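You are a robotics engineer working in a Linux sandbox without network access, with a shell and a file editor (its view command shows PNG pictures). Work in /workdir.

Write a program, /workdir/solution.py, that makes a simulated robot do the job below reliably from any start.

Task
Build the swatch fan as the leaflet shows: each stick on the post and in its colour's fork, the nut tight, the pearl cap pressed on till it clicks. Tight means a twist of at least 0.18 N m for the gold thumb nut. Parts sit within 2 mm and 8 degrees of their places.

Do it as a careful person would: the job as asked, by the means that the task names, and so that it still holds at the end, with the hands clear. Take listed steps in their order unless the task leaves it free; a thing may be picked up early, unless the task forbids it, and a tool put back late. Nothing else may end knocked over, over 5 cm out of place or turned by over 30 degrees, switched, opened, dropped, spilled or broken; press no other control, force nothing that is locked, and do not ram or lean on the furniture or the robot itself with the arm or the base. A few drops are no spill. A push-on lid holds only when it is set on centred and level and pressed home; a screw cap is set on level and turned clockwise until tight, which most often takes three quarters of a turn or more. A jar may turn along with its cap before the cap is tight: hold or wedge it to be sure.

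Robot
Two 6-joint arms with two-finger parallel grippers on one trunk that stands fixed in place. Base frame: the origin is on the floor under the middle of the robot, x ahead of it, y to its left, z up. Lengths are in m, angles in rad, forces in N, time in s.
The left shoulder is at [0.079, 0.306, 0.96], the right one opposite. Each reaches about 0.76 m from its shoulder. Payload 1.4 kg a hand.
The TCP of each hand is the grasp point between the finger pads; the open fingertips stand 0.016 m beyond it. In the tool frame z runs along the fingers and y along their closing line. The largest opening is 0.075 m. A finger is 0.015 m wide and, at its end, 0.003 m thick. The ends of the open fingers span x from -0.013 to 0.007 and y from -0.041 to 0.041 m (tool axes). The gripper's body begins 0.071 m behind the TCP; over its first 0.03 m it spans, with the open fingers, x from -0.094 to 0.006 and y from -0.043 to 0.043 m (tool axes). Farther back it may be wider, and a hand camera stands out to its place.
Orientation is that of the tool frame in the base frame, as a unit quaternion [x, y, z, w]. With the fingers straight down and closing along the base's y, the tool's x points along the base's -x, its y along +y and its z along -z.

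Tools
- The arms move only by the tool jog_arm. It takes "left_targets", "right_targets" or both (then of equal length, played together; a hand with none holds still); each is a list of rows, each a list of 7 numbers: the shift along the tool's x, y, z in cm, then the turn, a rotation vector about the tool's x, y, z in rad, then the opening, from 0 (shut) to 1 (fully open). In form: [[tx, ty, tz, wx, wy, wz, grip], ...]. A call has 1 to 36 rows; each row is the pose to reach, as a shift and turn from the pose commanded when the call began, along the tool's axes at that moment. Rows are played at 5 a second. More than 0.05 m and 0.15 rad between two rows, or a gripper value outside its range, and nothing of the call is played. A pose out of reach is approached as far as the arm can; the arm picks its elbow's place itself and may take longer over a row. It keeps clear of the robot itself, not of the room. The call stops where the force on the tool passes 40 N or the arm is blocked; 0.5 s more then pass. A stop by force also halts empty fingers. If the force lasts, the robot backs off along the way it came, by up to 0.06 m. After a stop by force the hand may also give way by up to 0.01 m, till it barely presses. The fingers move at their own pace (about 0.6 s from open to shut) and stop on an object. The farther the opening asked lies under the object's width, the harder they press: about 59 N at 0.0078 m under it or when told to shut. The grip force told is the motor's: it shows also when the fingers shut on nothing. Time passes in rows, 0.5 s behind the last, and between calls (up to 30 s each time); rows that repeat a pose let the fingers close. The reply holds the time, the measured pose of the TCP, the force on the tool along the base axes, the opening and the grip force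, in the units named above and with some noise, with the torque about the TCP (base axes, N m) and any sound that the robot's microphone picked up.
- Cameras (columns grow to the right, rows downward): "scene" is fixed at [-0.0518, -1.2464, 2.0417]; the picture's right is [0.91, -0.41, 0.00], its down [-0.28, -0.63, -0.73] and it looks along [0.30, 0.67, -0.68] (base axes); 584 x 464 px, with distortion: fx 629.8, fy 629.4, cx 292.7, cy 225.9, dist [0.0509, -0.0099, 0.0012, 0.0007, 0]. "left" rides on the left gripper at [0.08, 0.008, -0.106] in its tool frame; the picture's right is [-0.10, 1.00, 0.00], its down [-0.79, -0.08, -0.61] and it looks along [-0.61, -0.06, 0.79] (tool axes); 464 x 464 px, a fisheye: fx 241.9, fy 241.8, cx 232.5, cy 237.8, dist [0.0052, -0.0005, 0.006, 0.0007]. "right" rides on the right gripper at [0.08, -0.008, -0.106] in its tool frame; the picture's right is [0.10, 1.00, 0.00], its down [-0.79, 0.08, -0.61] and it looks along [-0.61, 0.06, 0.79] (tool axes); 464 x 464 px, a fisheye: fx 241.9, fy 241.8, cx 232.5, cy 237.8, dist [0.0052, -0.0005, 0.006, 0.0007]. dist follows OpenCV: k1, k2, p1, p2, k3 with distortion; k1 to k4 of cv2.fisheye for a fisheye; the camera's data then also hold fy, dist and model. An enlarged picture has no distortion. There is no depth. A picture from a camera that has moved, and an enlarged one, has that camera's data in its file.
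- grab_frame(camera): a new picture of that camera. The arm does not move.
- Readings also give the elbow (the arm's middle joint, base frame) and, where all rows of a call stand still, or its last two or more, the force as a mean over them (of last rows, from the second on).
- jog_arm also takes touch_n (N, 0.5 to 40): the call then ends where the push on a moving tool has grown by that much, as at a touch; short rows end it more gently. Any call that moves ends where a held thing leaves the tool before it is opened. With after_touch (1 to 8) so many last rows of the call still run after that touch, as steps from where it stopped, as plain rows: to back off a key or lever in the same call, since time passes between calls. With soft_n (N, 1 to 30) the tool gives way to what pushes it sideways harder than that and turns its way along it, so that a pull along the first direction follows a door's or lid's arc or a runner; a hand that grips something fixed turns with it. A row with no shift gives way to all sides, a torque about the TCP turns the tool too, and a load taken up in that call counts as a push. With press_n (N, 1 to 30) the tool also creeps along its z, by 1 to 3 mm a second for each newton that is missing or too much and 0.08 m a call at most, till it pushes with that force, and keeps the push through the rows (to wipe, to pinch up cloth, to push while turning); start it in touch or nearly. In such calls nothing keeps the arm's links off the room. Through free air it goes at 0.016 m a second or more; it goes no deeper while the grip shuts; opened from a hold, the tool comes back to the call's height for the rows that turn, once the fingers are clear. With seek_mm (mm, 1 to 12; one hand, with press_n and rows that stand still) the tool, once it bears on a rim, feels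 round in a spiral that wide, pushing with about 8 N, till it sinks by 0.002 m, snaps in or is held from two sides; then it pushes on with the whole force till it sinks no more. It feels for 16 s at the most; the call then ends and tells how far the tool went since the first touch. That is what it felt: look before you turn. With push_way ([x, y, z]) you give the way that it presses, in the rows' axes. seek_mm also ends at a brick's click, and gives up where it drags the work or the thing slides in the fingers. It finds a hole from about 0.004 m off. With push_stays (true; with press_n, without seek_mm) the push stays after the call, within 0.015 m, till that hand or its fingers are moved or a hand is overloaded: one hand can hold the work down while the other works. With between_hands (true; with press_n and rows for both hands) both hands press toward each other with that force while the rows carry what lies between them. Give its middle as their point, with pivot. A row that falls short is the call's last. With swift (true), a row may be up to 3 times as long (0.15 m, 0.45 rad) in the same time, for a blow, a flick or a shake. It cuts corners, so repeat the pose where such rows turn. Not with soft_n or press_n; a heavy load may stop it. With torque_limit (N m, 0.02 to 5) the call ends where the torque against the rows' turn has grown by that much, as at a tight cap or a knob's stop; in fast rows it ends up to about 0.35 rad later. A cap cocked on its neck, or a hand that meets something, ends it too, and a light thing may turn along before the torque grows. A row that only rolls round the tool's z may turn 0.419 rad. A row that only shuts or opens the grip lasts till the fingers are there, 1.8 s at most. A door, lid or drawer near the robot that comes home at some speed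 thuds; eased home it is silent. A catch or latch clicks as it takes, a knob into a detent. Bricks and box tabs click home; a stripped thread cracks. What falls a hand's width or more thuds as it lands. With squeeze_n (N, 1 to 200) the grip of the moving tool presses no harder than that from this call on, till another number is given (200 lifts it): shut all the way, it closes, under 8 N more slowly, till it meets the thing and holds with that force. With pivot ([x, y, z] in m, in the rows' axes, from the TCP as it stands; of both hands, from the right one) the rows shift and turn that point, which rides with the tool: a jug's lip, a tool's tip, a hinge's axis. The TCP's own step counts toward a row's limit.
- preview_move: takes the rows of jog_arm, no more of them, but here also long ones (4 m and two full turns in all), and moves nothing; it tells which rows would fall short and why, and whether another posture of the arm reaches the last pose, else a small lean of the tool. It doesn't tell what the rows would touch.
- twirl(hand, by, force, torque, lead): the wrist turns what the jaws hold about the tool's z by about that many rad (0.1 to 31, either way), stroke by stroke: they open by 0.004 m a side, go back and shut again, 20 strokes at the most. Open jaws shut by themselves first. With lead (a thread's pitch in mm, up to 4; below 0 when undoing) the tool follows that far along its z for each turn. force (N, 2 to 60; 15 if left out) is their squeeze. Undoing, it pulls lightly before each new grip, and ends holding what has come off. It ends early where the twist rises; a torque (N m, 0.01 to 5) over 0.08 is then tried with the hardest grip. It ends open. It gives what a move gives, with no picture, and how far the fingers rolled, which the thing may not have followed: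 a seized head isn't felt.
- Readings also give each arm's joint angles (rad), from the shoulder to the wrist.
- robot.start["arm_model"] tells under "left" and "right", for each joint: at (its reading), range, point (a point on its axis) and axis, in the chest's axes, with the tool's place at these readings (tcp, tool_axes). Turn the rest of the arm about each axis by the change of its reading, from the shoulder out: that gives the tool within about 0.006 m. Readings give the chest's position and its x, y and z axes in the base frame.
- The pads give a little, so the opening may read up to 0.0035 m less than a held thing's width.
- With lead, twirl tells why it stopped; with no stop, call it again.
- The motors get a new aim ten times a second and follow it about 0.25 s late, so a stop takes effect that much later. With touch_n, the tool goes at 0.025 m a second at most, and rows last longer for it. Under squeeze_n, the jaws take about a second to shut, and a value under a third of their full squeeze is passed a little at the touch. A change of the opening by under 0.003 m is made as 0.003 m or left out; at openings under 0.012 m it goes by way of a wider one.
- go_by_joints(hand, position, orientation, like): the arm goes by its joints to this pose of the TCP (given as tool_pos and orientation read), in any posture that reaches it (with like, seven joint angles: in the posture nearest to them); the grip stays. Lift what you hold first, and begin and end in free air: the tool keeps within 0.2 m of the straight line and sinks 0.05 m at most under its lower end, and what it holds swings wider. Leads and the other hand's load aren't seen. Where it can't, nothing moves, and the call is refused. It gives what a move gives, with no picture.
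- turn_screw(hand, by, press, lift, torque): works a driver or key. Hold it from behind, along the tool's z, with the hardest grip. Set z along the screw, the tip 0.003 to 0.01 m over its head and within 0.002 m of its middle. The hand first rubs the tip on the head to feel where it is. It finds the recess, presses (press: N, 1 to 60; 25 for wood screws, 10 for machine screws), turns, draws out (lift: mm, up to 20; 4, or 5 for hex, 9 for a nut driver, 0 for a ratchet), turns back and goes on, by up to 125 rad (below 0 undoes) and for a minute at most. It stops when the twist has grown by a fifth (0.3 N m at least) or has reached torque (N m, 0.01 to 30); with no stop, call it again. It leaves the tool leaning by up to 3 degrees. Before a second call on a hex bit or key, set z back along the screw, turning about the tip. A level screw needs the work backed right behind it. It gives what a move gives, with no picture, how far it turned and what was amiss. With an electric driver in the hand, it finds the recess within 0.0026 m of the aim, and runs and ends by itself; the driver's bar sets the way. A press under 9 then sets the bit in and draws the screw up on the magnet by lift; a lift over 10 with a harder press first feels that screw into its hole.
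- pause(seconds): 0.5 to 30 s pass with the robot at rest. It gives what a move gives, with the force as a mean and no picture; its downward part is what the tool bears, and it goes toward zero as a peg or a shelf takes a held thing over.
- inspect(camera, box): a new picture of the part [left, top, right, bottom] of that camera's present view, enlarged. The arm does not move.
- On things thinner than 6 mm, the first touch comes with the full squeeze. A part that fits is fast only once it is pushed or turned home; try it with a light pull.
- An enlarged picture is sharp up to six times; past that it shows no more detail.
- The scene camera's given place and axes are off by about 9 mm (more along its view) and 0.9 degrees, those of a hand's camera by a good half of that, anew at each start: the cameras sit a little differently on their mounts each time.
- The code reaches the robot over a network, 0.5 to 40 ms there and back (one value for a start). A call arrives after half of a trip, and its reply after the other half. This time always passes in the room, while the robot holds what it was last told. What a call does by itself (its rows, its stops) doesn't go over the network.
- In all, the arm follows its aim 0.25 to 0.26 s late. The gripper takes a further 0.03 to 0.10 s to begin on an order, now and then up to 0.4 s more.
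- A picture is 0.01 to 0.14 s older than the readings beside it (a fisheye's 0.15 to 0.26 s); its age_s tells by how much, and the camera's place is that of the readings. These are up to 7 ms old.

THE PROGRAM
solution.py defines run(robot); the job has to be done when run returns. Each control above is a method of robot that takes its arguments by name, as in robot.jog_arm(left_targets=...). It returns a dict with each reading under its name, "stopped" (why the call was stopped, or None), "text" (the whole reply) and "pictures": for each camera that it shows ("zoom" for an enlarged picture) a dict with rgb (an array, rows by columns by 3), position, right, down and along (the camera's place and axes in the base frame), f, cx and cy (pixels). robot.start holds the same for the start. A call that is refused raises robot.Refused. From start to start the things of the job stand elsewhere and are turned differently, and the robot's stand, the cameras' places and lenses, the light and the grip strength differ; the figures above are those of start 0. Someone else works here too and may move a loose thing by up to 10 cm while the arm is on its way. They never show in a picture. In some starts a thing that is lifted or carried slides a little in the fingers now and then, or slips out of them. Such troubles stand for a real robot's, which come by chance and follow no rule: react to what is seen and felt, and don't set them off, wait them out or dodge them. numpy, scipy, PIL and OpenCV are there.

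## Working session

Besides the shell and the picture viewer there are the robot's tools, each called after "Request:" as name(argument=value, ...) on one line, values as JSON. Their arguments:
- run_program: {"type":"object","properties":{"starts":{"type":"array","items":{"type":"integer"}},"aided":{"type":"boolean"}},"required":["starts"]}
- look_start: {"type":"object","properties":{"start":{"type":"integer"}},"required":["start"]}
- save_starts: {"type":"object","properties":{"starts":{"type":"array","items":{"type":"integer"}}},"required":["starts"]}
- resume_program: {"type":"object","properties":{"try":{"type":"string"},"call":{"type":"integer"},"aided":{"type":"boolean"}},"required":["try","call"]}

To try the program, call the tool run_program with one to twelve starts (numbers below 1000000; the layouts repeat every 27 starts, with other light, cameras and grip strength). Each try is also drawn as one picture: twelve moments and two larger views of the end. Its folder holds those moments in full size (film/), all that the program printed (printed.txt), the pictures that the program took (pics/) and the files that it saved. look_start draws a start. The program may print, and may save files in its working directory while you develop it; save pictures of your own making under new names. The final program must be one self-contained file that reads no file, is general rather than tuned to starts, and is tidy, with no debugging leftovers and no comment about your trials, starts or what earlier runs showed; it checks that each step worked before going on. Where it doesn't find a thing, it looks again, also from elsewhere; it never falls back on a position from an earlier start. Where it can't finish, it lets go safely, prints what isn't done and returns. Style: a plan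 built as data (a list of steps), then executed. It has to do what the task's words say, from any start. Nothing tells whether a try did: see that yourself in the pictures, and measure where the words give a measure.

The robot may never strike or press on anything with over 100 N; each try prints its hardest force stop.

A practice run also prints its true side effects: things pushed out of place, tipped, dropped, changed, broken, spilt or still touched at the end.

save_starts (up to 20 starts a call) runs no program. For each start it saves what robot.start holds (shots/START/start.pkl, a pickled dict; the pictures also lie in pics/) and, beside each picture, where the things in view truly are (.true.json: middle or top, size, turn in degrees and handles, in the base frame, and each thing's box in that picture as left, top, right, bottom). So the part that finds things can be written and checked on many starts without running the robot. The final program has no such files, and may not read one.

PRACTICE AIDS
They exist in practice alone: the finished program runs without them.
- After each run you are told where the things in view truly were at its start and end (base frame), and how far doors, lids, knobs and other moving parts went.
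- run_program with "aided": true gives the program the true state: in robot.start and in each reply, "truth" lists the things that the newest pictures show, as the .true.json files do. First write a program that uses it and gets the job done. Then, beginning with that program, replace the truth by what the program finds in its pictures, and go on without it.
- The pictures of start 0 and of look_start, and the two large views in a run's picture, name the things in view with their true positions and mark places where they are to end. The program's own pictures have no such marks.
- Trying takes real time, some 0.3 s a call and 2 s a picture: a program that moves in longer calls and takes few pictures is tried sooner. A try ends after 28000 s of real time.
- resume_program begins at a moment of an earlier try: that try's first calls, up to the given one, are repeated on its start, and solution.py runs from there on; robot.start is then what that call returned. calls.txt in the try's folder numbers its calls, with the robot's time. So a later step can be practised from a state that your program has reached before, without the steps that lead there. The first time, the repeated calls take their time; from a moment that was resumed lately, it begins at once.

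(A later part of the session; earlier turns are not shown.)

```bash
cd /workdir; cat src/40_models.py src/50_parts.py
```

```text
# ---------------------------------------------------------------- the kit

NAMES = ["red", "orange", "yellow", "green", "teal", "blue", "purple", "pink", "white", "black"]
COLOURS = np.array([[175, 30, 45], [222, 108, 40], [212, 182, 35], [55, 147, 65], [40, 142, 135],
                    [45, 82, 175], [105, 46, 150], [213, 112, 153], [212, 212, 212], [30, 30, 33]], float)
WHITE = np.full(3, 205.0)
PLATE = np.array([92.0, 92.0, 102.0])
BRIGHTER = np.array([50.0, 55.0, 65.0])

STAND_RADIUS = 102 * MM
PLATE_TOP = 10 * MM
COLLAR_TOP = 22 * MM
SLEEVE_TOP, SLEEVE_RADIUS = 44 * MM, 5.4 * MM
PIN_TOP, PIN_RADIUS = 76 * MM, 2.5 * MM
THREAD_TOP = 57 * MM
PRONG = 5 * MM
FORKS = (189 - 22 * np.arange(10)) * DEG
STICK_THICK = 2 * MM
STICK_WIDE = 11 * MM
STICK_ENDS = (-10 * MM, 124 * MM)
STICK_MIDDLE = np.array([57, 0, 0]) * MM
STICK_BEARS = np.array([(0, 0, 0), (91, 0, 0)]) * MM
ON_RAILS = TABLE + 22 * MM
BOARD_TOP = TABLE + 8 * MM


def seat(number):
    """A stick's place on the stand.  Its frame is on its top, amid the ring, with x toward the nail."""
    return turn("z", FORKS[number], (0, 0, COLLAR_TOP + STICK_THICK * (number + 1)))


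def finger_model(width):
    """The outline of both fingers' ends, in the tool's frame."""
    dark, pad, parts = np.full(3, -70.0), width / 2 / MM, []
    for side in (-1, 1):
        parts.append(straight((7, side * (pad + 3.1), 14), (7, side * (pad + 6.2), -6), 14, (0, side, 0), dark))
        parts.append(straight((7, side * (pad + 1.3), 15.9), (7, side * (pad + 2.2), 15.9), 4, (0, 0, 1), dark, 2))
    return lambda eye: np.vstack(parts)


def stick_edges(number, eye):
    ring = circle((0, 0, 0), 10 * MM, 32, BRIGHTER)
    parts = [ring[ring[:, 3] < 0.7], circle((0, 0, 0), 6 * MM, 20, -BRIGHTER)]
    parts[1][:, 3:6] *= -1
    parts[1][:, 9:12] *= -1
    plain = NAMES[number] == "white"
    for side in (-1, 1):
        end = 92 if plain else 27
        parts.append(straight((12, side * 5.5, 0), (end, side * 5.5, 0), (end - 7) // 3, (0, side, 0), BRIGHTER))
    outline = np.vstack(parts)
    sight = unit(eye - outline[:, :3])
    wall = (sight * outline[:, 3:6]).sum(1)
    outline[wall > 0, 2] -= STICK_THICK * 0.6
    outline[:, 12] *= np.where(wall > 0.25, 0.3, 1)
    if plain:
        return outline
    paint = COLOURS[number] - WHITE
    stripe = [straight((33, side * 4.5, 0), (91, side * 4.5, 0), 16, (0, side, 0), paint, 0.6) for side in (-1, 1)]
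    stripe += [straight((x, -2.5, 0), (x, 2.5, 0), 5, (way, 0, 0), paint) for x, way in ((29.8, -1), (93, 1))]
    return np.vstack([outline, *stripe])


def behind_stick(points, eye, pose):
    return behind(points, eye, pose, STICK_ENDS, 7.5 * MM) | behind(points, eye, pose, (-11 * MM, 11 * MM), 11 * MM)


def behind_post(points, eye):
    """Which points, given on the stand, its post hides from the eye."""
    way = eye - points
    nearest = -(points * way)[:, :2].sum(1) / (way[:, :2] ** 2).sum(1)
    hidden = np.zeros(len(points), bool)
    for radius, top in ((SLEEVE_RADIUS, SLEEVE_TOP), (PIN_RADIUS, PIN_TOP)):
        part = np.clip(nearest, 0, np.maximum((top - points[:, 2]) / way[:, 2], 0))
        hidden |= (points[:, 2] < top) & (norm((points + part[:, None] * way)[:, :2]) < radius + 0.5 * MM)
    return hidden


def past_post(model, on_stand):
    """The model of a thing with this pose on the stand, less what the post hides."""
    def seen(eye):
        found = model(eye)
        return found[~behind_post(carry(on_stand, found[:, :3]), carry(on_stand, eye))]

    return seen


def stick_blobs(number):
    """A stick as a coarse search sees it: a bar with a ring."""
    ring = circle((0, 0, 0), 10.5 * MM, 16, BRIGHTER)
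    parts = [ring[ring[:, 3] < 0.7], circle((0, 0, 0), 5.5 * MM, 8, -BRIGHTER)]
    paint = BRIGHTER if NAMES[number] == "white" else COLOURS[number] - 0.7 * GREY
    for side in (-1, 1):
        parts.append(straight((13, side * 5.5, 0), (26, side * 5.5, 0), 3, (0, side, 0), BRIGHTER))
        parts.append(straight((36, side * 5, 0), (88, side * 5, 0), 8, (0, side, 0), paint))
    if NAMES[number] != "white":
        parts.append(straight((30, -2, 0), (30, 2, 0), 4, (-1, 0, 0), COLOURS[number] - WHITE))
    return lambda eye: np.vstack(parts)


def plate_edges():
    """The dots and the lettering."""
    top, ink = PLATE_TOP / MM, WHITE - PLATE
    parts = [circle(72 * MM * heading(angle) + (0, 0, PLATE_TOP), 5 * MM, 14, colour - PLATE)
             for angle, colour in zip(FORKS, COLOURS)]
    for x, way in ((-38.8, -1), (-36.9, 1), (-32.2, -1), (-27.2, 1), (-23.7, -1), (17.6, 1), (21.5, -1)):
        parts.append(straight((x, -61, top), (x, -63, top), 3, (way, 0, 0), ink))
    for x in (-34.5, -6, 19, 28, 35.5):
        for y, way in ((-57.7, 1), (-66.3, -1)):
            parts.append(straight((x - 1, y, top), (x + 1, y, top), 2, (0, way, 0), ink))
    return np.vstack(parts)


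def stand_model(laid, held=None, coarse=False):
    """The stand with so many sticks on it; held is the pose, on the stand, of a stick that hides some of it."""
    rim = circle((0, 0, PLATE_TOP - 1.5 * MM), STAND_RADIUS + 0.2 * MM, 100, PLATE - GREY, 0.6)
    bare = np.vstack([plate_edges()[:140] if coarse else plate_edges(), rim])
    covers = [seat(number) for number in range(laid)] + ([] if held is None else [held])

    def model(eye):
        parts = [bare]
        for number in range(laid):
            part = placed(seat(number), stick_blobs(number)(eye) if coarse
                          else stick_edges(number, carry(inv(seat(number)), eye)))
            part[:, 12] *= 0.5 if coarse else 0.05
            parts.append(part[norm(part[:, :2]) > 28 * MM])
        found = np.vstack(parts)
        hidden = ((eye - found[:, :3])[:, :2] * found[:, 3:5]).sum(1) > 20 * MM
        hidden &= norm(found[:, :2]) > STAND_RADIUS - MM
        hidden |= behind_post(found[:, :3], eye)
        for pose in covers:
            hidden |= behind_stick(found[:, :3], eye, pose)
        for number in range(10):
            for drop in (-2 * MM, 5 * MM, 11 * MM):
                hidden |= (found[:, 2] < COLLAR_TOP) & behind(
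                    found[:, :3], eye, raised(seat(number), -drop), (85 * MM, 98 * MM), 11 * MM)
        return found[~hidden]

    return model


def likeness(image, colour):
    """How much each pixel has this colour, whatever the shade that it lies in."""
    seen, wanted = np.log(image + 12), np.log(np.asarray(colour) + 12)
    tint, wanted_tint = seen - seen.mean(-1, keepdims=True), wanted - wanted.mean()
    light = seen.mean(-1) - wanted.mean()
    strength = norm(wanted_tint)
    if strength < 0.15:
        lit = (light + 0.9) / 0.2 if wanted.mean() > 5 else (0.65 - light) / 0.3
        return np.clip(lit, 0, 1) * np.exp(-(norm(tint) / 0.25) ** 2)
    along = tint @ wanted_tint / strength ** 2
    across = norm(tint - along[..., None] * wanted_tint)
    return np.clip((along - 0.45) / 0.25, 0, 1) * np.exp(-(across / (0.08 + 0.17 * strength)) ** 2 - light ** 2)


def pale_lines(image, cells):
    """How much each pixel belongs to something white that is narrower than so many cells."""
    light = np.log(image.min(-1) + 12).astype(np.float32)
    proud = cv2.morphologyEx(light, cv2.MORPH_TOPHAT, cv2.getStructuringElement(cv2.MORPH_ELLIPSE, (cells, cells)))
    return np.clip((proud - 0.05) / 0.15, 0, 1) * likeness(image, WHITE)


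WORK_X, WORK_Y = (0.26, 0.76), (-0.62, 0.62)


def stand_guesses(view):
    """Places in the picture that hold a dark disc of the stand's size."""
    area = Area(WORK_X, WORK_Y, 5 * MM)
    image, shown = view.plan_view(area, TABLE + PLATE_TOP)
    light = np.log(image.mean(-1) / GREY + 0.02)
    dark = np.exp(-((light + 0.55) / 0.35) ** 2) * np.exp(-(image.std(-1) / image.mean(-1).clip(1) / 0.15) ** 2)
    radius = np.hypot(*area.kernel_points(0.13))
    disc, around = radius < 0.095, (radius > 0.108) & (radius < 0.13)
    score = sum(sign * correlate(dark * shown, part) / np.maximum(correlate(shown, part), 0.6 * part.sum())
                for sign, part in ((1, disc), (-1, around)))
    return [place for place, cell in area.peaks(score, 3, 0.08) if score[cell] > 0.12]


def stick_guesses(view, number, count=5):
    """Poses in the picture that look like this stick, best first, with their scores."""
    area = Area(WORK_X, (max(view.eye[1] - 0.33, WORK_Y[0]), min(view.eye[1] + 0.33, WORK_Y[1])), 2.5 * MM)
    image, shown = view.plan_view(area, ON_RAILS - 5 * MM)
    white = pale_lines(image, 9) * shown
    paint = white if NAMES[number] == "white" else likeness(image, COLOURS[number]) * shown
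    xs, ys = area.kernel_points(0.075)
    angles, scores = np.arange(0, 360, 6) * DEG, []
    for angle in angles:
        along = xs * np.cos(angle) + ys * np.sin(angle) + STICK_MIDDLE[0]
        across = np.abs(ys * np.cos(angle) - xs * np.sin(angle))
        ring = np.hypot(along, across)
        stripe, flank = ((along > 0.033) & (along < 0.12) & (across >= a) & (across < b)
                         for a, b in ((0, 0.004), (0.01, 0.016)))
        neck = ((ring > 0.0065) & (ring < 0.0095)) | ((along > 0.007) & (along < 0.027) & (across < 0.004))
        beside = (ring < 0.004) | ((along > -0.016) & (along < 0.027) & (ring > 0.013) & (across < 0.016)
                                   & ((across > 0.009) | (along < 0)))
        painted = correlate(paint, stripe / stripe.sum() - flank / flank.sum())
        ringed = correlate(white, neck / neck.sum() - beside / beside.sum())
        scores.append(np.maximum(painted, 0) * (0.25 + np.clip(ringed, -0.2, 0.75)))
    scores = np.array(scores)
    return [(turn("z", angles[scores[:, i, j].argmax()], (*place, ON_RAILS - 5 * MM)) @ shift(*-STICK_MIDDLE),
             scores[:, i, j].max()) for place, (i, j) in area.peaks(scores.max(0), count, 0.025)]


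def fit_stand(view, pose, laid, reach, held=None, slack=(1.5, 0.3)):
    """The stand, sought up to so many mm from a pose; slack is the doubt in height (mm) and level (degrees)."""
    def model(coarse):
        return stand_model(laid, None if held is None else inv(pose) @ held, coarse)

    pose = levelled(pose, TABLE)
    if reach > 3:
        heights = span(2 * slack[0], 6) if slack[0] > 3 else [0]
        for offsets, depth in ((nudges(span(reach, max(2, reach / 6)), heights, span(0.7 * reach, 2)), 3 * MM),
                               (nudges(span(3, 1), span(3, 3), span(2, 1)), 2 * MM),
                               (nudges(span(1, 1), [0], np.add.outer(span(44, 22), span(1, 1)).ravel()), 2 * MM)):
            pose = search(view, model(True), pose, offsets, depth, most=200)[0]
    return refine([view], model(False), pose, spread(10, *slack, 6), 2.5 * MM, levelled(pose, TABLE))


def find_stand(view, laid, slack, near=(), held=None):
    """The stand anywhere in the picture, or None; near holds likely places."""
    for place in [*near, *stand_guesses(view)]:
        offsets = nudges(span(12, 4), span(slack[0], 12), np.arange(0, 360, 4))
        pose = search(view, stand_model(laid, coarse=True), shift(*place, TABLE), offsets, 3 * MM)[0]
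        fit = fit_stand(view, pose, laid, 10, held, slack)
        if is_stand(fit, laid):
            return fit
    return None


def is_stand(fit, laid):
    return fit.support > 0.74 - 0.008 * laid and fit.count > 55


def fit_stick(view, number, pose, reach, slack=(2, 1), stand=None):
    """A stick, sought up to so many mm from a pose; slack is the doubt in height (mm) and level (degrees)."""
    expected = pose
    if reach > 2:
        heights = span(1.5 * slack[0], 5)
        middle = shift(*STICK_MIDDLE)
        for offsets, depth in ((nudges(span(reach, 2), heights, span(min(reach, 12), 2)), 2.2 * MM),
                               (nudges(span(2, 1), span(slack[0] / 2, 2.5), span(2, 1)), 1.5 * MM)):
            pose = search(view, stick_blobs(number), pose, untwist(middle @ twist(offsets) @ inv(middle)), depth)[0]
        expected = raised(pose, expected[2, 3] - pose[2, 3])
    model = partial(stick_edges, number)
    if stand is not None:
        model = past_post(model, inv(stand) @ pose)
    return refine([view], model, pose, spread(10, *slack, 8), 1.8 * MM, expected)


def has_colour(view, number, pose):
    points = carry(pose, grid(np.r_[np.arange(35, 92, 4), 103, 108, 113], [-1.5, 1.5], [0]) * MM)
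    stripe = sample(view.image, view.pixels(points[view.sees(points)]))
    return len(stripe) >= 6 and np.percentile(likeness(stripe, COLOURS[number]), 80) > 0.3


def is_stick(fit, least=40):
    return fit.support > 0.66 and fit.count > least


def find_stick(views, number):
    """This stick anywhere in the pictures: the view and the fit, or None."""
    guesses = [(score, view, pose) for view in views for pose, score in stick_guesses(view, number) if score > 0.1]
    found = []
    for score, view, pose in sorted(guesses, key=lambda guess: -guess[0]):
        fit = fit_stick(view, number, pose, 10, (12, 3))
        if is_stick(fit) and has_colour(view, number, fit.pose) and (NAMES[number] != "white" or fit.support > 0.84):
            found.append((view, fit))
            if fit.support > 0.84 and fit.count > 70:
                return view, fit
    return max(found, key=lambda pair: pair[1].support * pair[1].count ** 0.3, default=None)


def table_front(views):
    """The x of the table's front edge."""
    area = Area((0.15, 0.42), (-0.2, 0.2), 3 * MM)
    steps, seen = 0, 0
    for view in views:
        image, shown = view.plan_view(area, TABLE)
        shown = ndimage.binary_erosion(shown, iterations=3, border_value=1)
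        steps = steps + shown * ndimage.gaussian_filter1d(np.log(image[..., 0] + 12), 2, axis=0, order=1)
        seen = seen + shown
    return area.xs[np.median(steps / np.maximum(seen, 1), axis=1).argmax()]


def clutter(views, stand, front, laid):
    """The points of the table, but for the stand, on which something lies."""
    area = Area((front + 0.02, 0.8), (-0.45, 0.45), 3 * MM)
    points = area.points(TABLE + 4 * MM)
    seen, bare = np.zeros(points.shape[:2]), np.zeros(points.shape[:2])
    for view in views:
        image, shown = view.plan_view(area, TABLE + 4 * MM)
        wide = 0.13 if laid else 0.112
        for height, radius in ((0, 0.116), (0.025, wide), (0.047, wide), (0.065, 0.015), (0.08, 0.015)):
            crossing = points + (view.eye - points) * height / (view.eye[2] - TABLE)
            shown &= norm(crossing[..., :2] - stand[:2, 3]) > radius
        light = blur(np.log(image + 12), 0.8)
        tinted = norm(light - light.mean(-1, keepdims=True)) > 0.13
        rough = np.abs(light.mean(-1) - blur(light.mean(-1), 3)) > 0.085
        shown = ndimage.binary_erosion(shown, iterations=2)
        seen += shown
        bare += shown & ~ndimage.binary_dilation(tinted | rough)
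    covered = ndimage.binary_opening(bare < 0.25 * seen, np.ones((4, 4)))
    return points[ndimage.binary_erosion(covered)][:, :2]


# ---------------------------------------------------------------- cover, nut and cap

class Part:
    """A turned part.  Its frame is in its middle, with z along its axis; the figures are given in mm.

    profile and faces hold radii and heights, bite is how far past the middle the fingertips are to go.
    """

    def __init__(self, name, colour, profile, faces, bore, bite):
        self.name, self.colour, self.bite = name, colour, bite * MM
        self.radius, self.height = np.max(profile, 0) * MM
        middle = np.array([0, self.height / 2])
        self.profile, self.faces, self.bore = np.array(profile) * MM - middle, np.array(faces) * MM - middle, bore * MM
        self.hull = np.vstack([circle((0, 0, z), radius, 60, 0)[:, :3] for radius, z in self.profile])

    def fills(self, width):
        """Whether fingers that are so far apart hold this part."""
        return -4 * MM < width - 2 * self.radius < 1.5 * MM

    def model(self, eye):
        """The outline, and the rim and hole of the flat face that is in view."""
        sight = unit(eye)
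        across = unit(np.cross(sight, (0.01, 0.002, 1)))
        flat = self.hull @ np.array([across, np.cross(sight, across)]).T / (1 - self.hull @ sight / norm(eye))[:, None]
        loop = cv2.convexHull((flat / MM).astype(np.float32), returnPoints=False)[:, 0]
        loop = np.r_[loop, loop[0]]
        walked = np.r_[0, np.cumsum(norm(np.diff(flat[loop], axis=0)))]
        points = np.stack([np.interp(np.linspace(0, walked[-1], 48, endpoint=False), walked, values)
                           for values in self.hull[loop].T], -1)
        along = unit(np.roll(points, -1, 0) - np.roll(points, 1, 0))
        parts = [edges(points, unit(np.cross(along, sight)), along, 0)]
        for radius, z in self.faces:
            if np.sign(z) * unit(eye - (0, 0, z))[2] > 0.2:
                rim = circle((0, 0, z), radius, 40, 0, 0.7)
                parts += [rim[rim[:, 3:6] @ sight > 0.2], circle((0, 0, z), self.bore, 14, 0, 1.5)]
        return np.vstack(parts)


COVER = Part("hub cover", (140, 115, 108), [(15.6, 0), (16, 0.4), (16, 7.6), (15.6, 8)], [(15.6, 8), (15.6, 0)], 3, 2.5)
NUT = Part("thumb nut", (125, 95, 32), [(8, 0), (13, 4.3), (13.3, 5.7), (13.3, 11.6), (12.6, 13)],
           [(12.4, 13), (8, 0)], 2.85, 3.5)
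CAP = Part("pearl cap", WHITE, [(7.9, 0), (8.5, 0.6), (8.5, 12), (6.4, 16), (1, 18)], [(7.7, 0)], 2.85, 6)


def pointing(axis, place):
    """A pose with its z along the axis."""
    lean = np.arccos(np.clip(axis[2], -1, 1))
    return frame(rot(lean * heading(np.arctan2(axis[1], axis[0]) + np.pi / 2)), place)


AXES = [rot(tilt * DEG * heading(angle))[:, 2] for tilt in range(0, 181, 18)
        for angle in np.linspace(0, 2 * np.pi, max(1, int(19 * np.sin(tilt * DEG))), endpoint=False)]


def quality(view, part, fit):
    """The share of a fitted part's edges that the picture shows crisply.  Shading does not count."""
    found = visible_edges(view, part.model, fit.pose)
    if len(found) < 12:
        return 0.0
    points = carry(fit.pose, found[:, :3])
    pixels = view.pixels(points)
    normal = unit(view.pixels(points + 1e-4 * found[:, 6:9] @ fit.pose[:3, :3].T) - pixels)[:, ::-1] * [1, -1]
    step = max(0.25 * MM * view.lens.focal[0] / norm(view.eye - fit.pose[:3, 3]), 1)
    light = blur(np.log(view.image + 12), 0.6 * step)
    lines = sample(light, pixels[:, None] + step * np.arange(-4, 5)[:, None] * normal[:, None])
    crisp = norm(1.5 * (lines[:, 2:5] - lines[:, 4:7]) - 0.5 * (lines[:, :3] - lines[:, 6:])).max(1)
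    return fit.support * np.average(np.clip((crisp - 0.02) / 0.06, 0, 1), weights=found[:, 12])


def merit(view, part, fit):
    """What speaks for a fit: the edges that are there less those that are not."""
    return (quality(view, part, fit) - 0.5) * visible_edges(view, part.model, fit.pose)[:, 12].sum()


def locate(view, part, pose, reach):
    """The part, lying as in the pose, within so many mm of it: how much speaks for it, and where."""
    offsets = nudges(span(reach, 1))
    offsets[:, :3] = offsets[:, :3] @ pose[:3, :3]
    pose, share = search(view, part.model, pose, offsets, 0.8 * MM)
    return (share - 0.55) * visible_edges(view, part.model, pose)[:, 12].sum(), pose


def find_part(views, part, places, reach):
    """The part near a place given for each view, however it lies: a fit for each view."""
    tries = [[locate(view, part, pointing(axis, place), reach) for view, place in zip(views, places)]
             for axis in AXES if part is not COVER or axis[2] > 0]
    tries.sort(key=lambda found: -sum(score for score, _ in found))
    upward = [found for found in tries[6:] if found[0][1][2, 2] > 0.9]
    results = [[refine([view], part.model, pose, spread(8, 8, 15, 1), 1.5 * MM) for view, (_, pose) in zip(views, found)]
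               for found in tries[:6] + upward[:2]]
    return max(results, key=lambda fits: sum(merit(view, part, fit) for view, fit in zip(views, fits))
               - 30 * norm(fits[0].pose[:3, 2] - fits[-1].pose[:3, 2]))


def fit_part(view, part, pose, reach, slack=(1.5, 2)):
    """The part, sought up to so many mm from a pose; slack is the doubt in height (mm) and level (degrees)."""
    pose = locate(view, part, pose, reach)[1]
    return refine([view], part.model, pose, spread(8, *slack, 1), 1.5 * MM)


def is_part(view, part, fit, least=0.55):
    points = carry(fit.pose, 0.6 * part.hull[::7])
    colours = sample(blur(view.image, 2), view.pixels(points))
    return quality(view, part, fit) > least and (part is COVER or np.mean(likeness(colours, part.colour)) > 0.25)


def sighted_from(views, fits):
    """The pose on which fits in several views agree; each tells little of the depth."""
    weights = [np.eye(3) - 0.95 * np.outer(*[unit(view.eye - fit.pose[:3, 3])] * 2) for view, fit in zip(views, fits)]
    place = np.linalg.solve(sum(weights), sum(weight @ fit.pose[:3, 3] for weight, fit in zip(weights, fits)))
    return pointing(unit(sum(fit.pose[:3, 2] for fit in fits)), place)


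def round_spots(view, part, area, count):
    """Places in the picture with a round outline of the part's size and about its colour, best first."""
    points = area.points(TABLE + 6 * MM + part.height / 2)
    shown = view.sees(points)
    middles = view.pixels(points[shown])
    radii = (1.04 * part.radius * view.lens.focal[0] / norm(points[shown] - view.eye))[:, None, None]
    light = blur(np.log(view.image + 12), 0.8)
    slopes = [cv2.Sobel(light, -1, *order, scale=1 / 8) for order in ((1, 0), (0, 1))]
    ways = heading(np.arange(20) * np.pi / 10)[:, :2]
    rim = 0
    for way in ways:
        across, along = (norm(slopes[0] * x + slopes[1] * y) for x, y in (way, (way[1], -way[0])))
        edge = np.clip((across - along) / 0.05, -0.5, 1).astype(np.float32)
        rim = rim + sample(edge, middles[:, None] + radii * np.outer([0.92, 1.0, 1.1], way)).max(1) / len(ways)
    inner = sample(blur(view.image, 1.0), middles[:, None] + 0.55 * radii * ways[::2])
    score = np.zeros(shown.shape)
    score[shown] = rim * (0.4 + 0.6 * likeness(inner, part.colour).mean(1))
    return [(np.r_[place, points[0, 0, 2]], score[cell]) for place, cell in area.peaks(score, count, 18 * MM)]


def footing(views, part, pose, yaws):
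    """For each yaw of the hand, from 0 to 1: how uneven or high it is where the fingers would come down."""
    low = carry(pose, part.hull)[:, 2].min()
    spots = grid(span(10, 1) * MM, np.multiply.outer([-1, 1], part.radius + np.arange(2, 11) * MM).ravel(), [0])
    points = carry(turn("z", yaws, (*pose[:2, 3], low + 3 * MM)), spots)
    costs, seen = 0, 0
    for view in views:
        scale = MM * view.lens.focal[0] / norm(view.eye - pose[:3, 3])
        light = np.log(view.image + 12)
        fine = blur(light, 0.35 * scale)
        slope = np.hypot(*(norm(cv2.Sobel(fine - blur(light, 1.2 * scale), -1, *order)) for order in ((1, 0), (0, 1))))
        cost = cv2.dilate(np.clip(slope * scale / 8 / 0.06 - 0.5, 0, 1).astype(np.float32), np.ones((7, 7)))
        if low < TABLE + 4 * MM:
            cost = np.maximum(cost, np.clip(fine[..., 0] - fine[..., 2] - 0.2, 0, 0.2) / 0.2)
        own = np.zeros(cost.shape, np.float32)
        cv2.fillConvexPoly(own, cv2.convexHull(view.pixels(carry(pose, 1.12 * part.hull)).astype(np.int32)), 1)
        shown = view.sees(points) & (sample(own, view.pixels(points)) < 0.5)
        costs, seen = costs + shown * sample(cost, view.pixels(points)), seen + shown
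    return costs.sum(1) / np.maximum(seen.sum(1), 1)
```

```bash
cd /workdir; cat src/60_job.py
```

```text
# ---------------------------------------------------------------- the job

PITCHES = np.arange(12, 37, 4) * DEG
TILTS = np.arange(-30, 46, 5) * DEG
UPRIGHT = 7 * DEG
TIGHT = 0.3
Load = namedtuple("Load", "arm place opening")


def stick_grip(pitch):
    """The tool's pose on a stick, in the stick's frame."""
    height = TIP * np.cos(pitch) + 7 * MM * np.sin(pitch) - 5.2 * MM
    return downward(np.stack([61 * MM - height * np.tan(pitch), 0 * height, height], -1), 0 * pitch, pitch)


def part_grip(part, pose, yaw, pitch):
    """The tool's pose on a turned part, the fingertips just clear of what it lies on."""
    grips = downward((0, 0, 0), yaw, pitch)
    aside = np.where(np.abs(pitch) > DEG, 2 * MM, 0)
    clear = pose[2, 3] - carry(pose, part.hull)[:, 2].min() - 1.5 * MM
    bite = np.minimum(part.bite, (clear - 5 * MM * np.abs(np.sin(pitch))) / np.cos(pitch))
    middle = np.stack([aside, 0 * aside, TIP - bite], -1)
    grips[..., :3, 3] = pose[:3, 3] - np.einsum("...ij,...j->...i", grips[..., :3, :3], middle)
    return grips


def watching(arm, target, yaw, pitch, distance):
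    """The tool pose from which the camera has the target in clear view, ahead of the fingers."""
    pose = downward(target, yaw, pitch)
    sight = arm.mount[:3, 3] + np.multiply.outer(distance, [-0.2, 0, 0.98])
    return pose @ frame(np.eye(3), -sight)


def resting(view, fit):
    """A stick's pose from afar.  Depth is uncertain there, so a level one is taken to lie on its rails."""
    middle = carry(fit.pose, STICK_MIDDLE)
    if abs(middle[2] - ON_RAILS + 4 * MM) > 10 * MM or tilt_of(fit.pose) > 5 * DEG:
        return fit.pose
    return turn("z", yaw_of(fit.pose), view.at_height(middle, ON_RAILS)) @ shift(*-STICK_MIDDLE)


class Job:
    def __init__(self, robot):
        self.robot = robot
        self.arms = [Arm(robot, "left"), Arm(robot, "right")]
        self.calibration = Calibration(self.arms)
        self.stand = None
        self.stand_key = 0
        self.laid = 0
        self.sticks = {}
        self.parts = {}
        self.surveys = []
        self.front = None
        self.obstacles = None
        self.load = None
        self.again = False

    def use(self, arm):
        """Gets the other arm out of this one's way."""
        for other in self.arms:
            if other is not arm:
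                other.park()
        return arm

    # ------------------------------------------------------------ looking

    def survey(self, arm, number=0):
        """A picture from high over the table; each number looks from elsewhere."""
        x, y, yaw, pitch = ((0.42, 0.24, -8, 20), (0.42, 0.1, -30, 20), (0.36, 0.36, 10, 12),
                            (0.47, 0.25, 0, 32), (0.33, 0.12, -20, 5))[number]
        if abs(y) < 0.2:
            self.use(arm)
        arm.travel(downward((x, y * arm.sign, TABLE + 0.205), yaw * DEG * arm.sign, pitch * DEG),
                   FULL_OPENING if arm.opening else None)
        return arm.look()

    def learn_hands(self):
        """Finds out where each camera sits on its hand, from the fingertips."""
        for arm in self.arms:
            best = None
            for yaw, pitch in ((20, 0), (-25, -5), (50, 5), (0, 15)):
                arm.travel(downward((0.3, 0.38 * arm.sign, TABLE + 0.19), yaw * DEG * arm.sign, pitch * DEG),
                           FULL_OPENING)
                view = arm.look(carry(arm.pose, (7 * MM, 0, 6 * MM)), 0.125)
                model = finger_model(view.width)
                pose = search(view, model, view.tool, nudges(span(14, 1.4), span(14, 1.4)), 1.2 * MM, False)[0]
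                fit = refine([view], model, pose, spread(5, 5, 0.5, 0.5), 2 * MM, view.tool, False)
                note('fingers', arm.side, fit.support, untwist(inv(view.tool) @ fit.pose) * [1e3, 1e3, 1e3, 57, 57, 57])
                if best is None or fit.support > best[1].support:
                    best = view, fit
                if fit.support > 0.93:
                    break
            view, fit = best
            if fit.support < 0.7:
                raise Trouble(f"the {arm.side} camera does not show the fingertips")
            arm.mount = inv(fit.pose) @ view.camera @ inv(view.aside)
            doubt = inv(fit.information + np.diag(spread(5, 5, 0.5, 0.5) ** -2)) + np.diag(spread(0.3, 0.3, 0, 0) ** 2)
            arm.mount_weight = np.linalg.cholesky(inv(doubt)).T
            self.surveys.append(self.survey(arm))
            self.surveys[-1].balance()

    def seek_stand(self, slack, views=()):
        """Looks for the stand all over the table."""
        def pictures():
            yield from views
            for number in (1, 0, 3, 4, 2):
                for arm in self.arms:
                    yield self.survey(arm, number)

        for view in pictures():
            fit = find_stand(view, self.laid, slack, [] if self.stand is None else [self.stand[:2, 3]])
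            if fit:
                self.saw_stand(view, fit)
                return
        raise Trouble("the stand is nowhere to be seen")

    def saw_stand(self, view, fit, steady=False):
        """Takes in a sighting of the stand; unless it is known to be steady, it may have moved."""
        key = ("stand", self.stand_key)
        if not steady:
            self.stand_key += 1
            key = ("stand", self.stand_key)
        self.calibration.add(view, fit, key, TABLE)
        self.stand = fit.pose

    def look_at_stand(self, arm):
        """Finds the stand afresh."""
        middle = self.stand[:3, 3]
        tries = grid(span(60, 20), [0, 10, 20, 30, 40], [0.23, 0.27, 0.31])
        poses = watching(arm, middle, arm.chain.bearing(middle) + tries[:, 0] * DEG, tries[:, 1] * DEG, tries[:, 2])
        fine = (arm.room(poses) > 0.05) & (poses[:, 2, 3] > TRAVEL)
        if fine.any():
            self.use(arm).travel(poses[fine][(gap(arm.pose, poses[fine]) ** 2 @ [30, 30, 100, 1, 1, 1]).argmin()])
        view = arm.look()
        self.seek_stand((4, 1), [view])

    def calibrate(self):
        """Shows each arm the stand from several postures."""
        self.seek_stand((15, 3), self.surveys)
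        for arm in self.arms:
            self.use(arm)
            middle = np.r_[self.stand[:2, 3], TABLE]
            tries = grid(span(100, 20), [-10, 0, 10, 20, 30, 40], [0.24, 0.28, 0.33])
            poses = watching(arm, middle, arm.chain.bearing(middle) + tries[:, 0] * DEG, tries[:, 1] * DEG, tries[:, 2])
            joints, room = arm.solve(poses)
            backs = carry(poses, [(-0.1, 0, -0.08)])[:, 0]
            fine = np.flatnonzero((room > 0.15) & (poses[:, 2, 3] > TRAVEL + 25 * MM) & (backs[:, 0] < middle[0] + 0.07))
            if not len(fine):
                raise Trouble(f"the {arm.side} arm cannot get a view of the stand")
            chosen = [fine[norm(joints[fine] - arm.joints).argmin()]]
            while len(chosen) < 7:
                chosen.append(fine[norm((joints[fine, None] - joints[chosen]) * [2, 2, 2, 2, 2, 1]).min(1).argmax()])
            done = 0
            for index in chosen[:1] + sorted(chosen[1:]):
                arm.travel(poses[index])
                view = arm.look()
                self.surveys.append(view)
                expected = self.calibration.places[("stand", self.stand_key)]
                fit = fit_stand(view, expected, 0, 12, slack=(8, 2)) if done > 1 else None
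                if not fit or not is_stand(fit, 0):
                    fit = find_stand(view, 0, (15, 3))
                if fit:
                    off = untwist(inv(expected) @ fit.pose)
                    note('cal', arm.side, round(fit.support, 2), fit.count, off * [1e3, 1e3, 1e3, 57, 57, 57])
                    self.saw_stand(view, fit, norm(off[:2]) < (12 if done > 1 else 45) * MM and abs(off[5]) < 9 * DEG)
                    self.calibration.solve()
                    done += 1
            if done < 3:
                raise Trouble(f"the {arm.side} camera does not show the stand")
        self.stand = self.calibration.places[("stand", self.stand_key)]
        note('errors', [np.degrees(a.errors[:6]).round(1) for a in self.arms], [a.errors[6:10] for a in self.arms], self.stand[:3, 3])

    def find_sticks(self):
        """Notes where the sticks lie, and what else is in the stand's way."""
        for number in range(10):
            found = find_stick(self.surveys[:2], number)
            if found:
                self.sticks[number] = resting(*found)
        self.front = table_front(self.surveys)
        self.obstacles = clutter(self.surveys, self.stand, self.front, 0)
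        note('front', self.front)
        note('sticks', {k: (carry(p, [.057, 0, 0]).round(4).tolist(), round(yaw_of(p) / DEG)) for k, p in self.sticks.items()})

    def seek_stick(self, number, views=()):
        """Looks for a stick all over the table."""
        def pictures():
            yield from views
            last = self.sticks.get(number)
            for survey in range(5):
                for arm in self.arms if last is None or last[1, 3] > 0 else self.arms[::-1]:
                    yield self.survey(self.use(arm), survey)

        for view in pictures():
            found = find_stick([view], number)
            if found:
                self.sticks[number] = resting(*found)
                return
        raise Trouble(f"the {NAMES[number]} stick is nowhere to be seen")

    # ------------------------------------------------------------ the stand

    def free_place(self, arms):
        """The place, near to these arms, to which the stand can slide without touching anything."""
        now = self.stand[:2, 3]
        places = grid(np.arange(max(self.front + STAND_RADIUS + 5 * MM, 0.385), 0.6, 0.006), span(0.18, 0.006))
        things = np.vstack([self.obstacles, [[9, 9]]])
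        clear = cKDTree(things).query(now + np.linspace(0.2, 1, 9)[:, None, None] * (places - now))[0]
        cost = np.max([norm(places - arm.chain.points[0, :2]) for arm in arms], 0) + 0.1 * norm(places - now)
        cost += 3 * np.maximum(STAND_RADIUS + 28 * MM - clear[-1], 0)
        cost += 10 * np.maximum(STAND_RADIUS + 12 * MM - clear.min(0), 0)
        return places[cost.argmin()]

    def stick_options(self, number):
        """The arms and pitches with which this stick can be picked up, and the room that they leave."""
        options = []
        for arm in self.arms:
            grips = self.sticks[number] @ stick_grip(PITCHES)
            room = np.minimum(arm.room(grips), arm.room(raised(grips, 55 * MM)) + 0.03)
            options += [(arm, pitch, left) for pitch, left in zip(PITCHES, room) if left > 0.04]
        return options

    @staticmethod
    def laying_room(arm, number, grip, stands):
        grips = stands @ seat(number) @ grip
        return np.minimum(arm.room(grips), arm.room(raised(grips, (68 - 2 * number) * MM)) + 0.03)

    def best_option(self, number, stands):
        """For each pose of the stand: the merit of the best way to lay this stick, and that way."""
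        options = self.stick_options(number)
        if not options:
            raise Trouble(f"the {NAMES[number]} stick is out of reach")
        merits = np.array([np.minimum(self.laying_room(arm, number, stick_grip(pitch), stands), 0.3)
                           + min(room, 0.15) - 0.15 - 0.15 * (pitch - PITCHES[0]) for arm, pitch, room in options])
        return merits.max(0), [options[i][:2] for i in merits.argmax(0)]

    def face_stand(self, numbers):
        """Slides and turns the stand so that the arms reach the forks of these sticks."""
        numbers = [number for number in numbers if number >= self.laid]
        for number in numbers:
            if number not in self.sticks:
                self.seek_stick(number)
        place = self.free_place(self.arms)
        if norm(place - self.stand[:2, 3]) < 20 * MM:
            place = self.stand[:2, 3]
        turns = span(175, 7) * DEG
        stands = turn("z", yaw_of(self.stand) + turns, (*place, TABLE))
        merits = np.minimum.accumulate([self.best_option(number, stands)[0] for number in numbers])
        merit = next((row for row in merits[::-1] if row.max() > 0.03), merits[0])
        merit = ndimage.minimum_filter1d(merit, 3, mode="wrap") + merit - 0.02 * np.abs(turns)
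        note('face', place, round(yaw_of(stands[merit.argmax()]) / DEG), merits[:, merit.argmax()])
        self.move_stand(stands[merit.argmax()])

    def move_stand(self, goal):
        """Takes the stand by its post and slides it to the goal."""
        for _ in range(7):
            way = gap(self.stand, goal)
            note('stand off', way[:2] * 1e3, round(way[5] / DEG))
            if norm(way[:2]) < 12 * MM and abs(way[5]) < 6 * DEG:
                return
            height = TABLE + COLLAR_TOP + STICK_THICK * self.laid + 5 * MM
            tries = grid(span(110, 10) * DEG, np.arange(0, 36, 7) * DEG, np.linspace(0, 1, 7))
            best = None
            for arm in self.arms:
                yaw, pitch, part = arm.chain.bearing(self.stand[:3, 3]) + tries[:, 0], tries[:, 1], tries[:, 2]
                lift = np.outer(TIP * np.cos(pitch) + 7 * MM * np.sin(pitch), [0, 0, 1])
                ends = [downward(np.r_[self.stand[:2, 3] + t * way[:2], height] + lift, yaw + t * part * way[5], pitch)
                        for t in (0, 0.5, 1)]
                room = np.min([arm.room(pose) for pose in ends + [raised(ends[i], 65 * MM) for i in (0, 2)]], 0)
                roll = arm.solve(ends[2])[0][:, 5] - arm.solve(ends[0])[0][:, 5]
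                merit = part * abs(way[5]) + np.minimum(room, 0.2) - 0.3 * pitch
                merit[(room < 0.04) | (np.abs(roll) > part * abs(way[5]) + 1)] = -np.inf
                if best is None or merit.max() > best[0]:
                    best = merit.max(), arm, ends[0][merit.argmax()], ends[2][merit.argmax()], part[merit.argmax()]
            merit, arm, start, end, part = best
            if not np.isfinite(merit):
                raise Trouble("the stand is out of reach")
            self.use(arm).travel(raised(start, 65 * MM), 50 * MM)
            view = arm.look()
            fit = fit_stand(view, self.stand, self.laid, 12)
            if not is_stand(fit, self.laid) or norm(gap(self.stand, fit.pose)[:2]) > 12 * MM:
                self.look_at_stand(arm)
                continue
            start[:3, 3] += gap(self.stand, fit.pose)[:3]
            self.saw_stand(view, fit)
            arm.settle(start)
            arm.grip(0)
            if arm.width > 2 * MM:
                self.carry_stand(arm, end[:3, 3] - start[:3, 3], part * way[5])
            arm.grip(45 * MM)
            self.look_at_stand(arm)
        raise Trouble("the stand does not go where it should")

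    def carry_stand(self, arm, way, angle):
        """Lifts the stand just clear of the table, shifts and turns it, and sets it down."""
        start, unloaded = arm.pose, arm.aimed
        way = np.r_[way[:2], 0]
        try:
            arm.insist(start[:3, 3] + (0, 0, 7 * MM))
            note('lift', gap(start, arm.aimed)[:3] * 1e3, gap(start, arm.pose)[:3] * 1e3)
            count = int(max(norm(way) / 0.012, abs(angle) / 0.1)) + 1
            parts = np.arange(1, count + 1) / count
            path = arm.follow(turn("z", parts * angle, arm.aimed[:3, 3] + np.outer(parts, way)) @ frame(unloaded[:3, :3]))
            arm.go(path + path[-1:])
            arm.insist(start[:3, 3] + way + (0, 0, 6 * MM))
        finally:
            moved = gap(start, arm.pose)
            self.stand = turn("z", yaw_of(self.stand) + moved[5], self.stand[:3, 3] + (*moved[:2], 0))
            arm.move(frame(arm.aimed[:3, :3], unloaded[:3, 3] + (*moved[:2], 0)), step=4 * MM)

    # ------------------------------------------------------------ the sticks

    def pick_stick(self, number):
        """Picks the stick up; returns the arm that holds it and its pose in the hand."""
        if number not in self.sticks:
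            self.seek_stick(number)
        for _ in range(5):
            merit, option = self.best_option(number, self.stand[None])
            if merit[0] < 0:
                self.face_stand(range(number, 5 if number < 5 else 10))
                continue
            (arm, pitch), known = option[0], self.sticks[number]
            self.use(arm).travel(raised(known @ stick_grip(pitch), 45 * MM), 32 * MM)
            view = arm.look()
            fit = fit_stick(view, number, known, 8, (3, 1))
            note('hover', number, arm.side, round(pitch / DEG), round(fit.support, 2), untwist(inv(known) @ fit.pose) * [1e3, 1e3, 1e3, 57, 57, 57], 'z', fit.pose[2, 3])
            if not (is_stick(fit) and has_colour(view, number, fit.pose)):
                self.seek_stick(number, [view])
                continue
            self.sticks[number] = fit.pose
            if abs(fit.pose[2, 3] - ON_RAILS) < 7 * MM and tilt_of(fit.pose) < 2.5 * DEG:
                self.calibration.add(view, fit, len(self.calibration.sightings), ON_RAILS)
            for _ in range(3):
                arm.settle(fit.pose @ stick_grip(pitch))
                view = arm.look()
                fit = fit_stick(view, number, fit.pose, 3, (1, 0.5))
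                off = carry(inv(fit.pose), view.tool[:3, 3]) - stick_grip(pitch)[:3, 3]
                note('  at grip', round(fit.support, 2), off * 1e3, 'z', fit.pose[2, 3])
                if not is_stick(fit) or (np.abs(off) < np.array([2.5, 2, 1.5]) * MM).all():
                    break
            if not is_stick(fit):
                arm.rise()
                continue
            arm.grip(0)
            if abs(arm.width - STICK_WIDE + MM) < 3 * MM:
                self.load = Load(arm, arm.aimed, 32 * MM)
                del self.sticks[number]
                arm.move(raised(arm.aimed, 15 * MM), step=6 * MM)
                return arm, inv(view.tool) @ fit.pose
            note('  width', arm.width)
            arm.grip(32 * MM)
            arm.rise()
        raise Trouble(f"the {NAMES[number]} stick could not be picked up")

    def see_both(self, arm, number, held, reach):
        """One picture of the held stick and the stand.  Returns the stick's pose in the hand and from its seat."""
        if arm.width < 6 * MM:
            raise Trouble(f"the {NAMES[number]} stick slipped out of the fingers")
        view = arm.look()
        stick = fit_stick(view, number, view.tool @ held, min(reach, 6), (1.5, 1.5), self.stand)
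        if not is_stick(stick, 20):
            stick = fit_stick(view, number, view.tool @ held, 16, (6, 8), self.stand)
        stand = fit_stand(view, self.stand, self.laid, reach, stick.pose)
        if not is_stand(stand, self.laid):
            stand = find_stand(view, self.laid, (1.5, 0.3), [self.stand[:2, 3]], stick.pose)
        note('    see', round(stick.support, 2), stick.count, stand and round(stand.support, 2), stand and stand.count, 'hand', untwist(inv(view.tool @ held) @ stick.pose) * [1e3, 1e3, 1e3, 57, 57, 57], 'stand', stand and untwist(inv(self.stand) @ stand.pose) * [1e3, 1e3, 1e3, 57, 57, 57])
        if not is_stick(stick, 20):
            raise Trouble(f"the {NAMES[number]} stick is not seen in the hand")
        if not stand or (not reach and norm(gap(self.stand, stand.pose)[:3]) > 8 * MM):
            raise Trouble("the stand is not where it was")
        self.stand = stand.pose
        slide = untwist(inv(view.tool @ held) @ stick.pose)
        if norm(slide[:3]) < 2 * MM and abs(slide[4]) < 2 * DEG:
            slide[2:5] = 0
        slide[3] = 0
        return held @ twist(slide), inv(stand.pose @ seat(number)) @ view.tool @ held @ twist(slide)

    def lay_stick(self, number):
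        """Threads the stick on the post and lowers it into its fork, looking before each narrow place."""
        arm, held = self.pick_stick(number)
        under = COLLAR_TOP + STICK_THICK * number

        def tool(height):
            return self.stand @ raised(seat(number), height) @ inv(held)

        for _ in range(3):
            arm.travel(tool(PIN_TOP + 14 * MM - under))
            held, lying = self.see_both(arm, number, held, 8)
            if norm(lying[:2, 3]) < 15 * MM:
                break
        stages = [(PIN_TOP + 4 * MM - under, 1.8 * MM), (max(SLEEVE_TOP - under, PRONG) + 3 * MM, 0.8 * MM)]
        if stages[-1][0] > PRONG + 12 * MM:
            stages.append((stages[-1][0] - 9 * MM, 3 * MM))
        if stages[-1][0] > PRONG + 5 * MM:
            stages.append((PRONG + 2.5 * MM, 1.0 * MM))
        stages.append((-1.5 * MM, 2 * MM))
        stage = tries = 0
        for _ in range(24):
            height, tolerance = stages[stage]
            (arm.settle if height > 0 else arm.ease)(tool(height), step=6 * MM)
            held, lying = self.see_both(arm, number, held, 0)
            ring, fork = carry(lying, STICK_BEARS) - STICK_BEARS - (0, 0, max(height, 0))
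            note('  stage', round(height * 1e3, 1), 'ring', ring * 1e3, 'fork', fork * 1e3, 'F', arm.reply[arm.side + '_ft_force'])
            tries += 1
            if stage > 1 and max(ring[2], fork[2]) > 3.8 * MM:
                stage, tries = stage - 1, 0
            elif tries > 2 or max(norm(ring[:2]), abs(fork[1])) < tolerance:
                stage, tries = stage + 1, 0
                if stage == len(stages):
                    break
        else:
            raise Trouble(f"the {NAMES[number]} stick does not go down into its fork")
        arm.move(tool(0.5 * MM), 17 * MM)
        self.load = None
        arm.move(raised(arm.aimed, 20 * MM), step=8 * MM)
        self.check_stick(arm, number)

    def check_stick(self, arm, number):
        view = arm.look()
        stand = fit_stand(view, self.stand, self.laid, 4, self.stand @ seat(number))
        stick = fit_stick(view, number, stand.pose @ seat(number), 3, (1.5, 1.5), stand.pose)
        off = carry(inv(stand.pose @ seat(number)) @ stick.pose, STICK_BEARS) - STICK_BEARS
        note('laid', number, round(stick.support, 2), round(stand.support, 2), off.ravel() * 1e3, 't', arm.reply['time'])
        if not is_stand(stand, self.laid) or stick.support < 0.4:
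            raise Trouble(f"the {NAMES[number]} stick is not seen on the stand")
        if (np.abs(off) > np.array([3, 2.5, 3.5]) * MM).any():
            self.sticks[number] = stick.pose
            raise Trouble(f"the {NAMES[number]} stick does not lie in its fork")
        self.saw_stand(view, stand)
        self.calibration.solve(2)
        self.laid += 1
```

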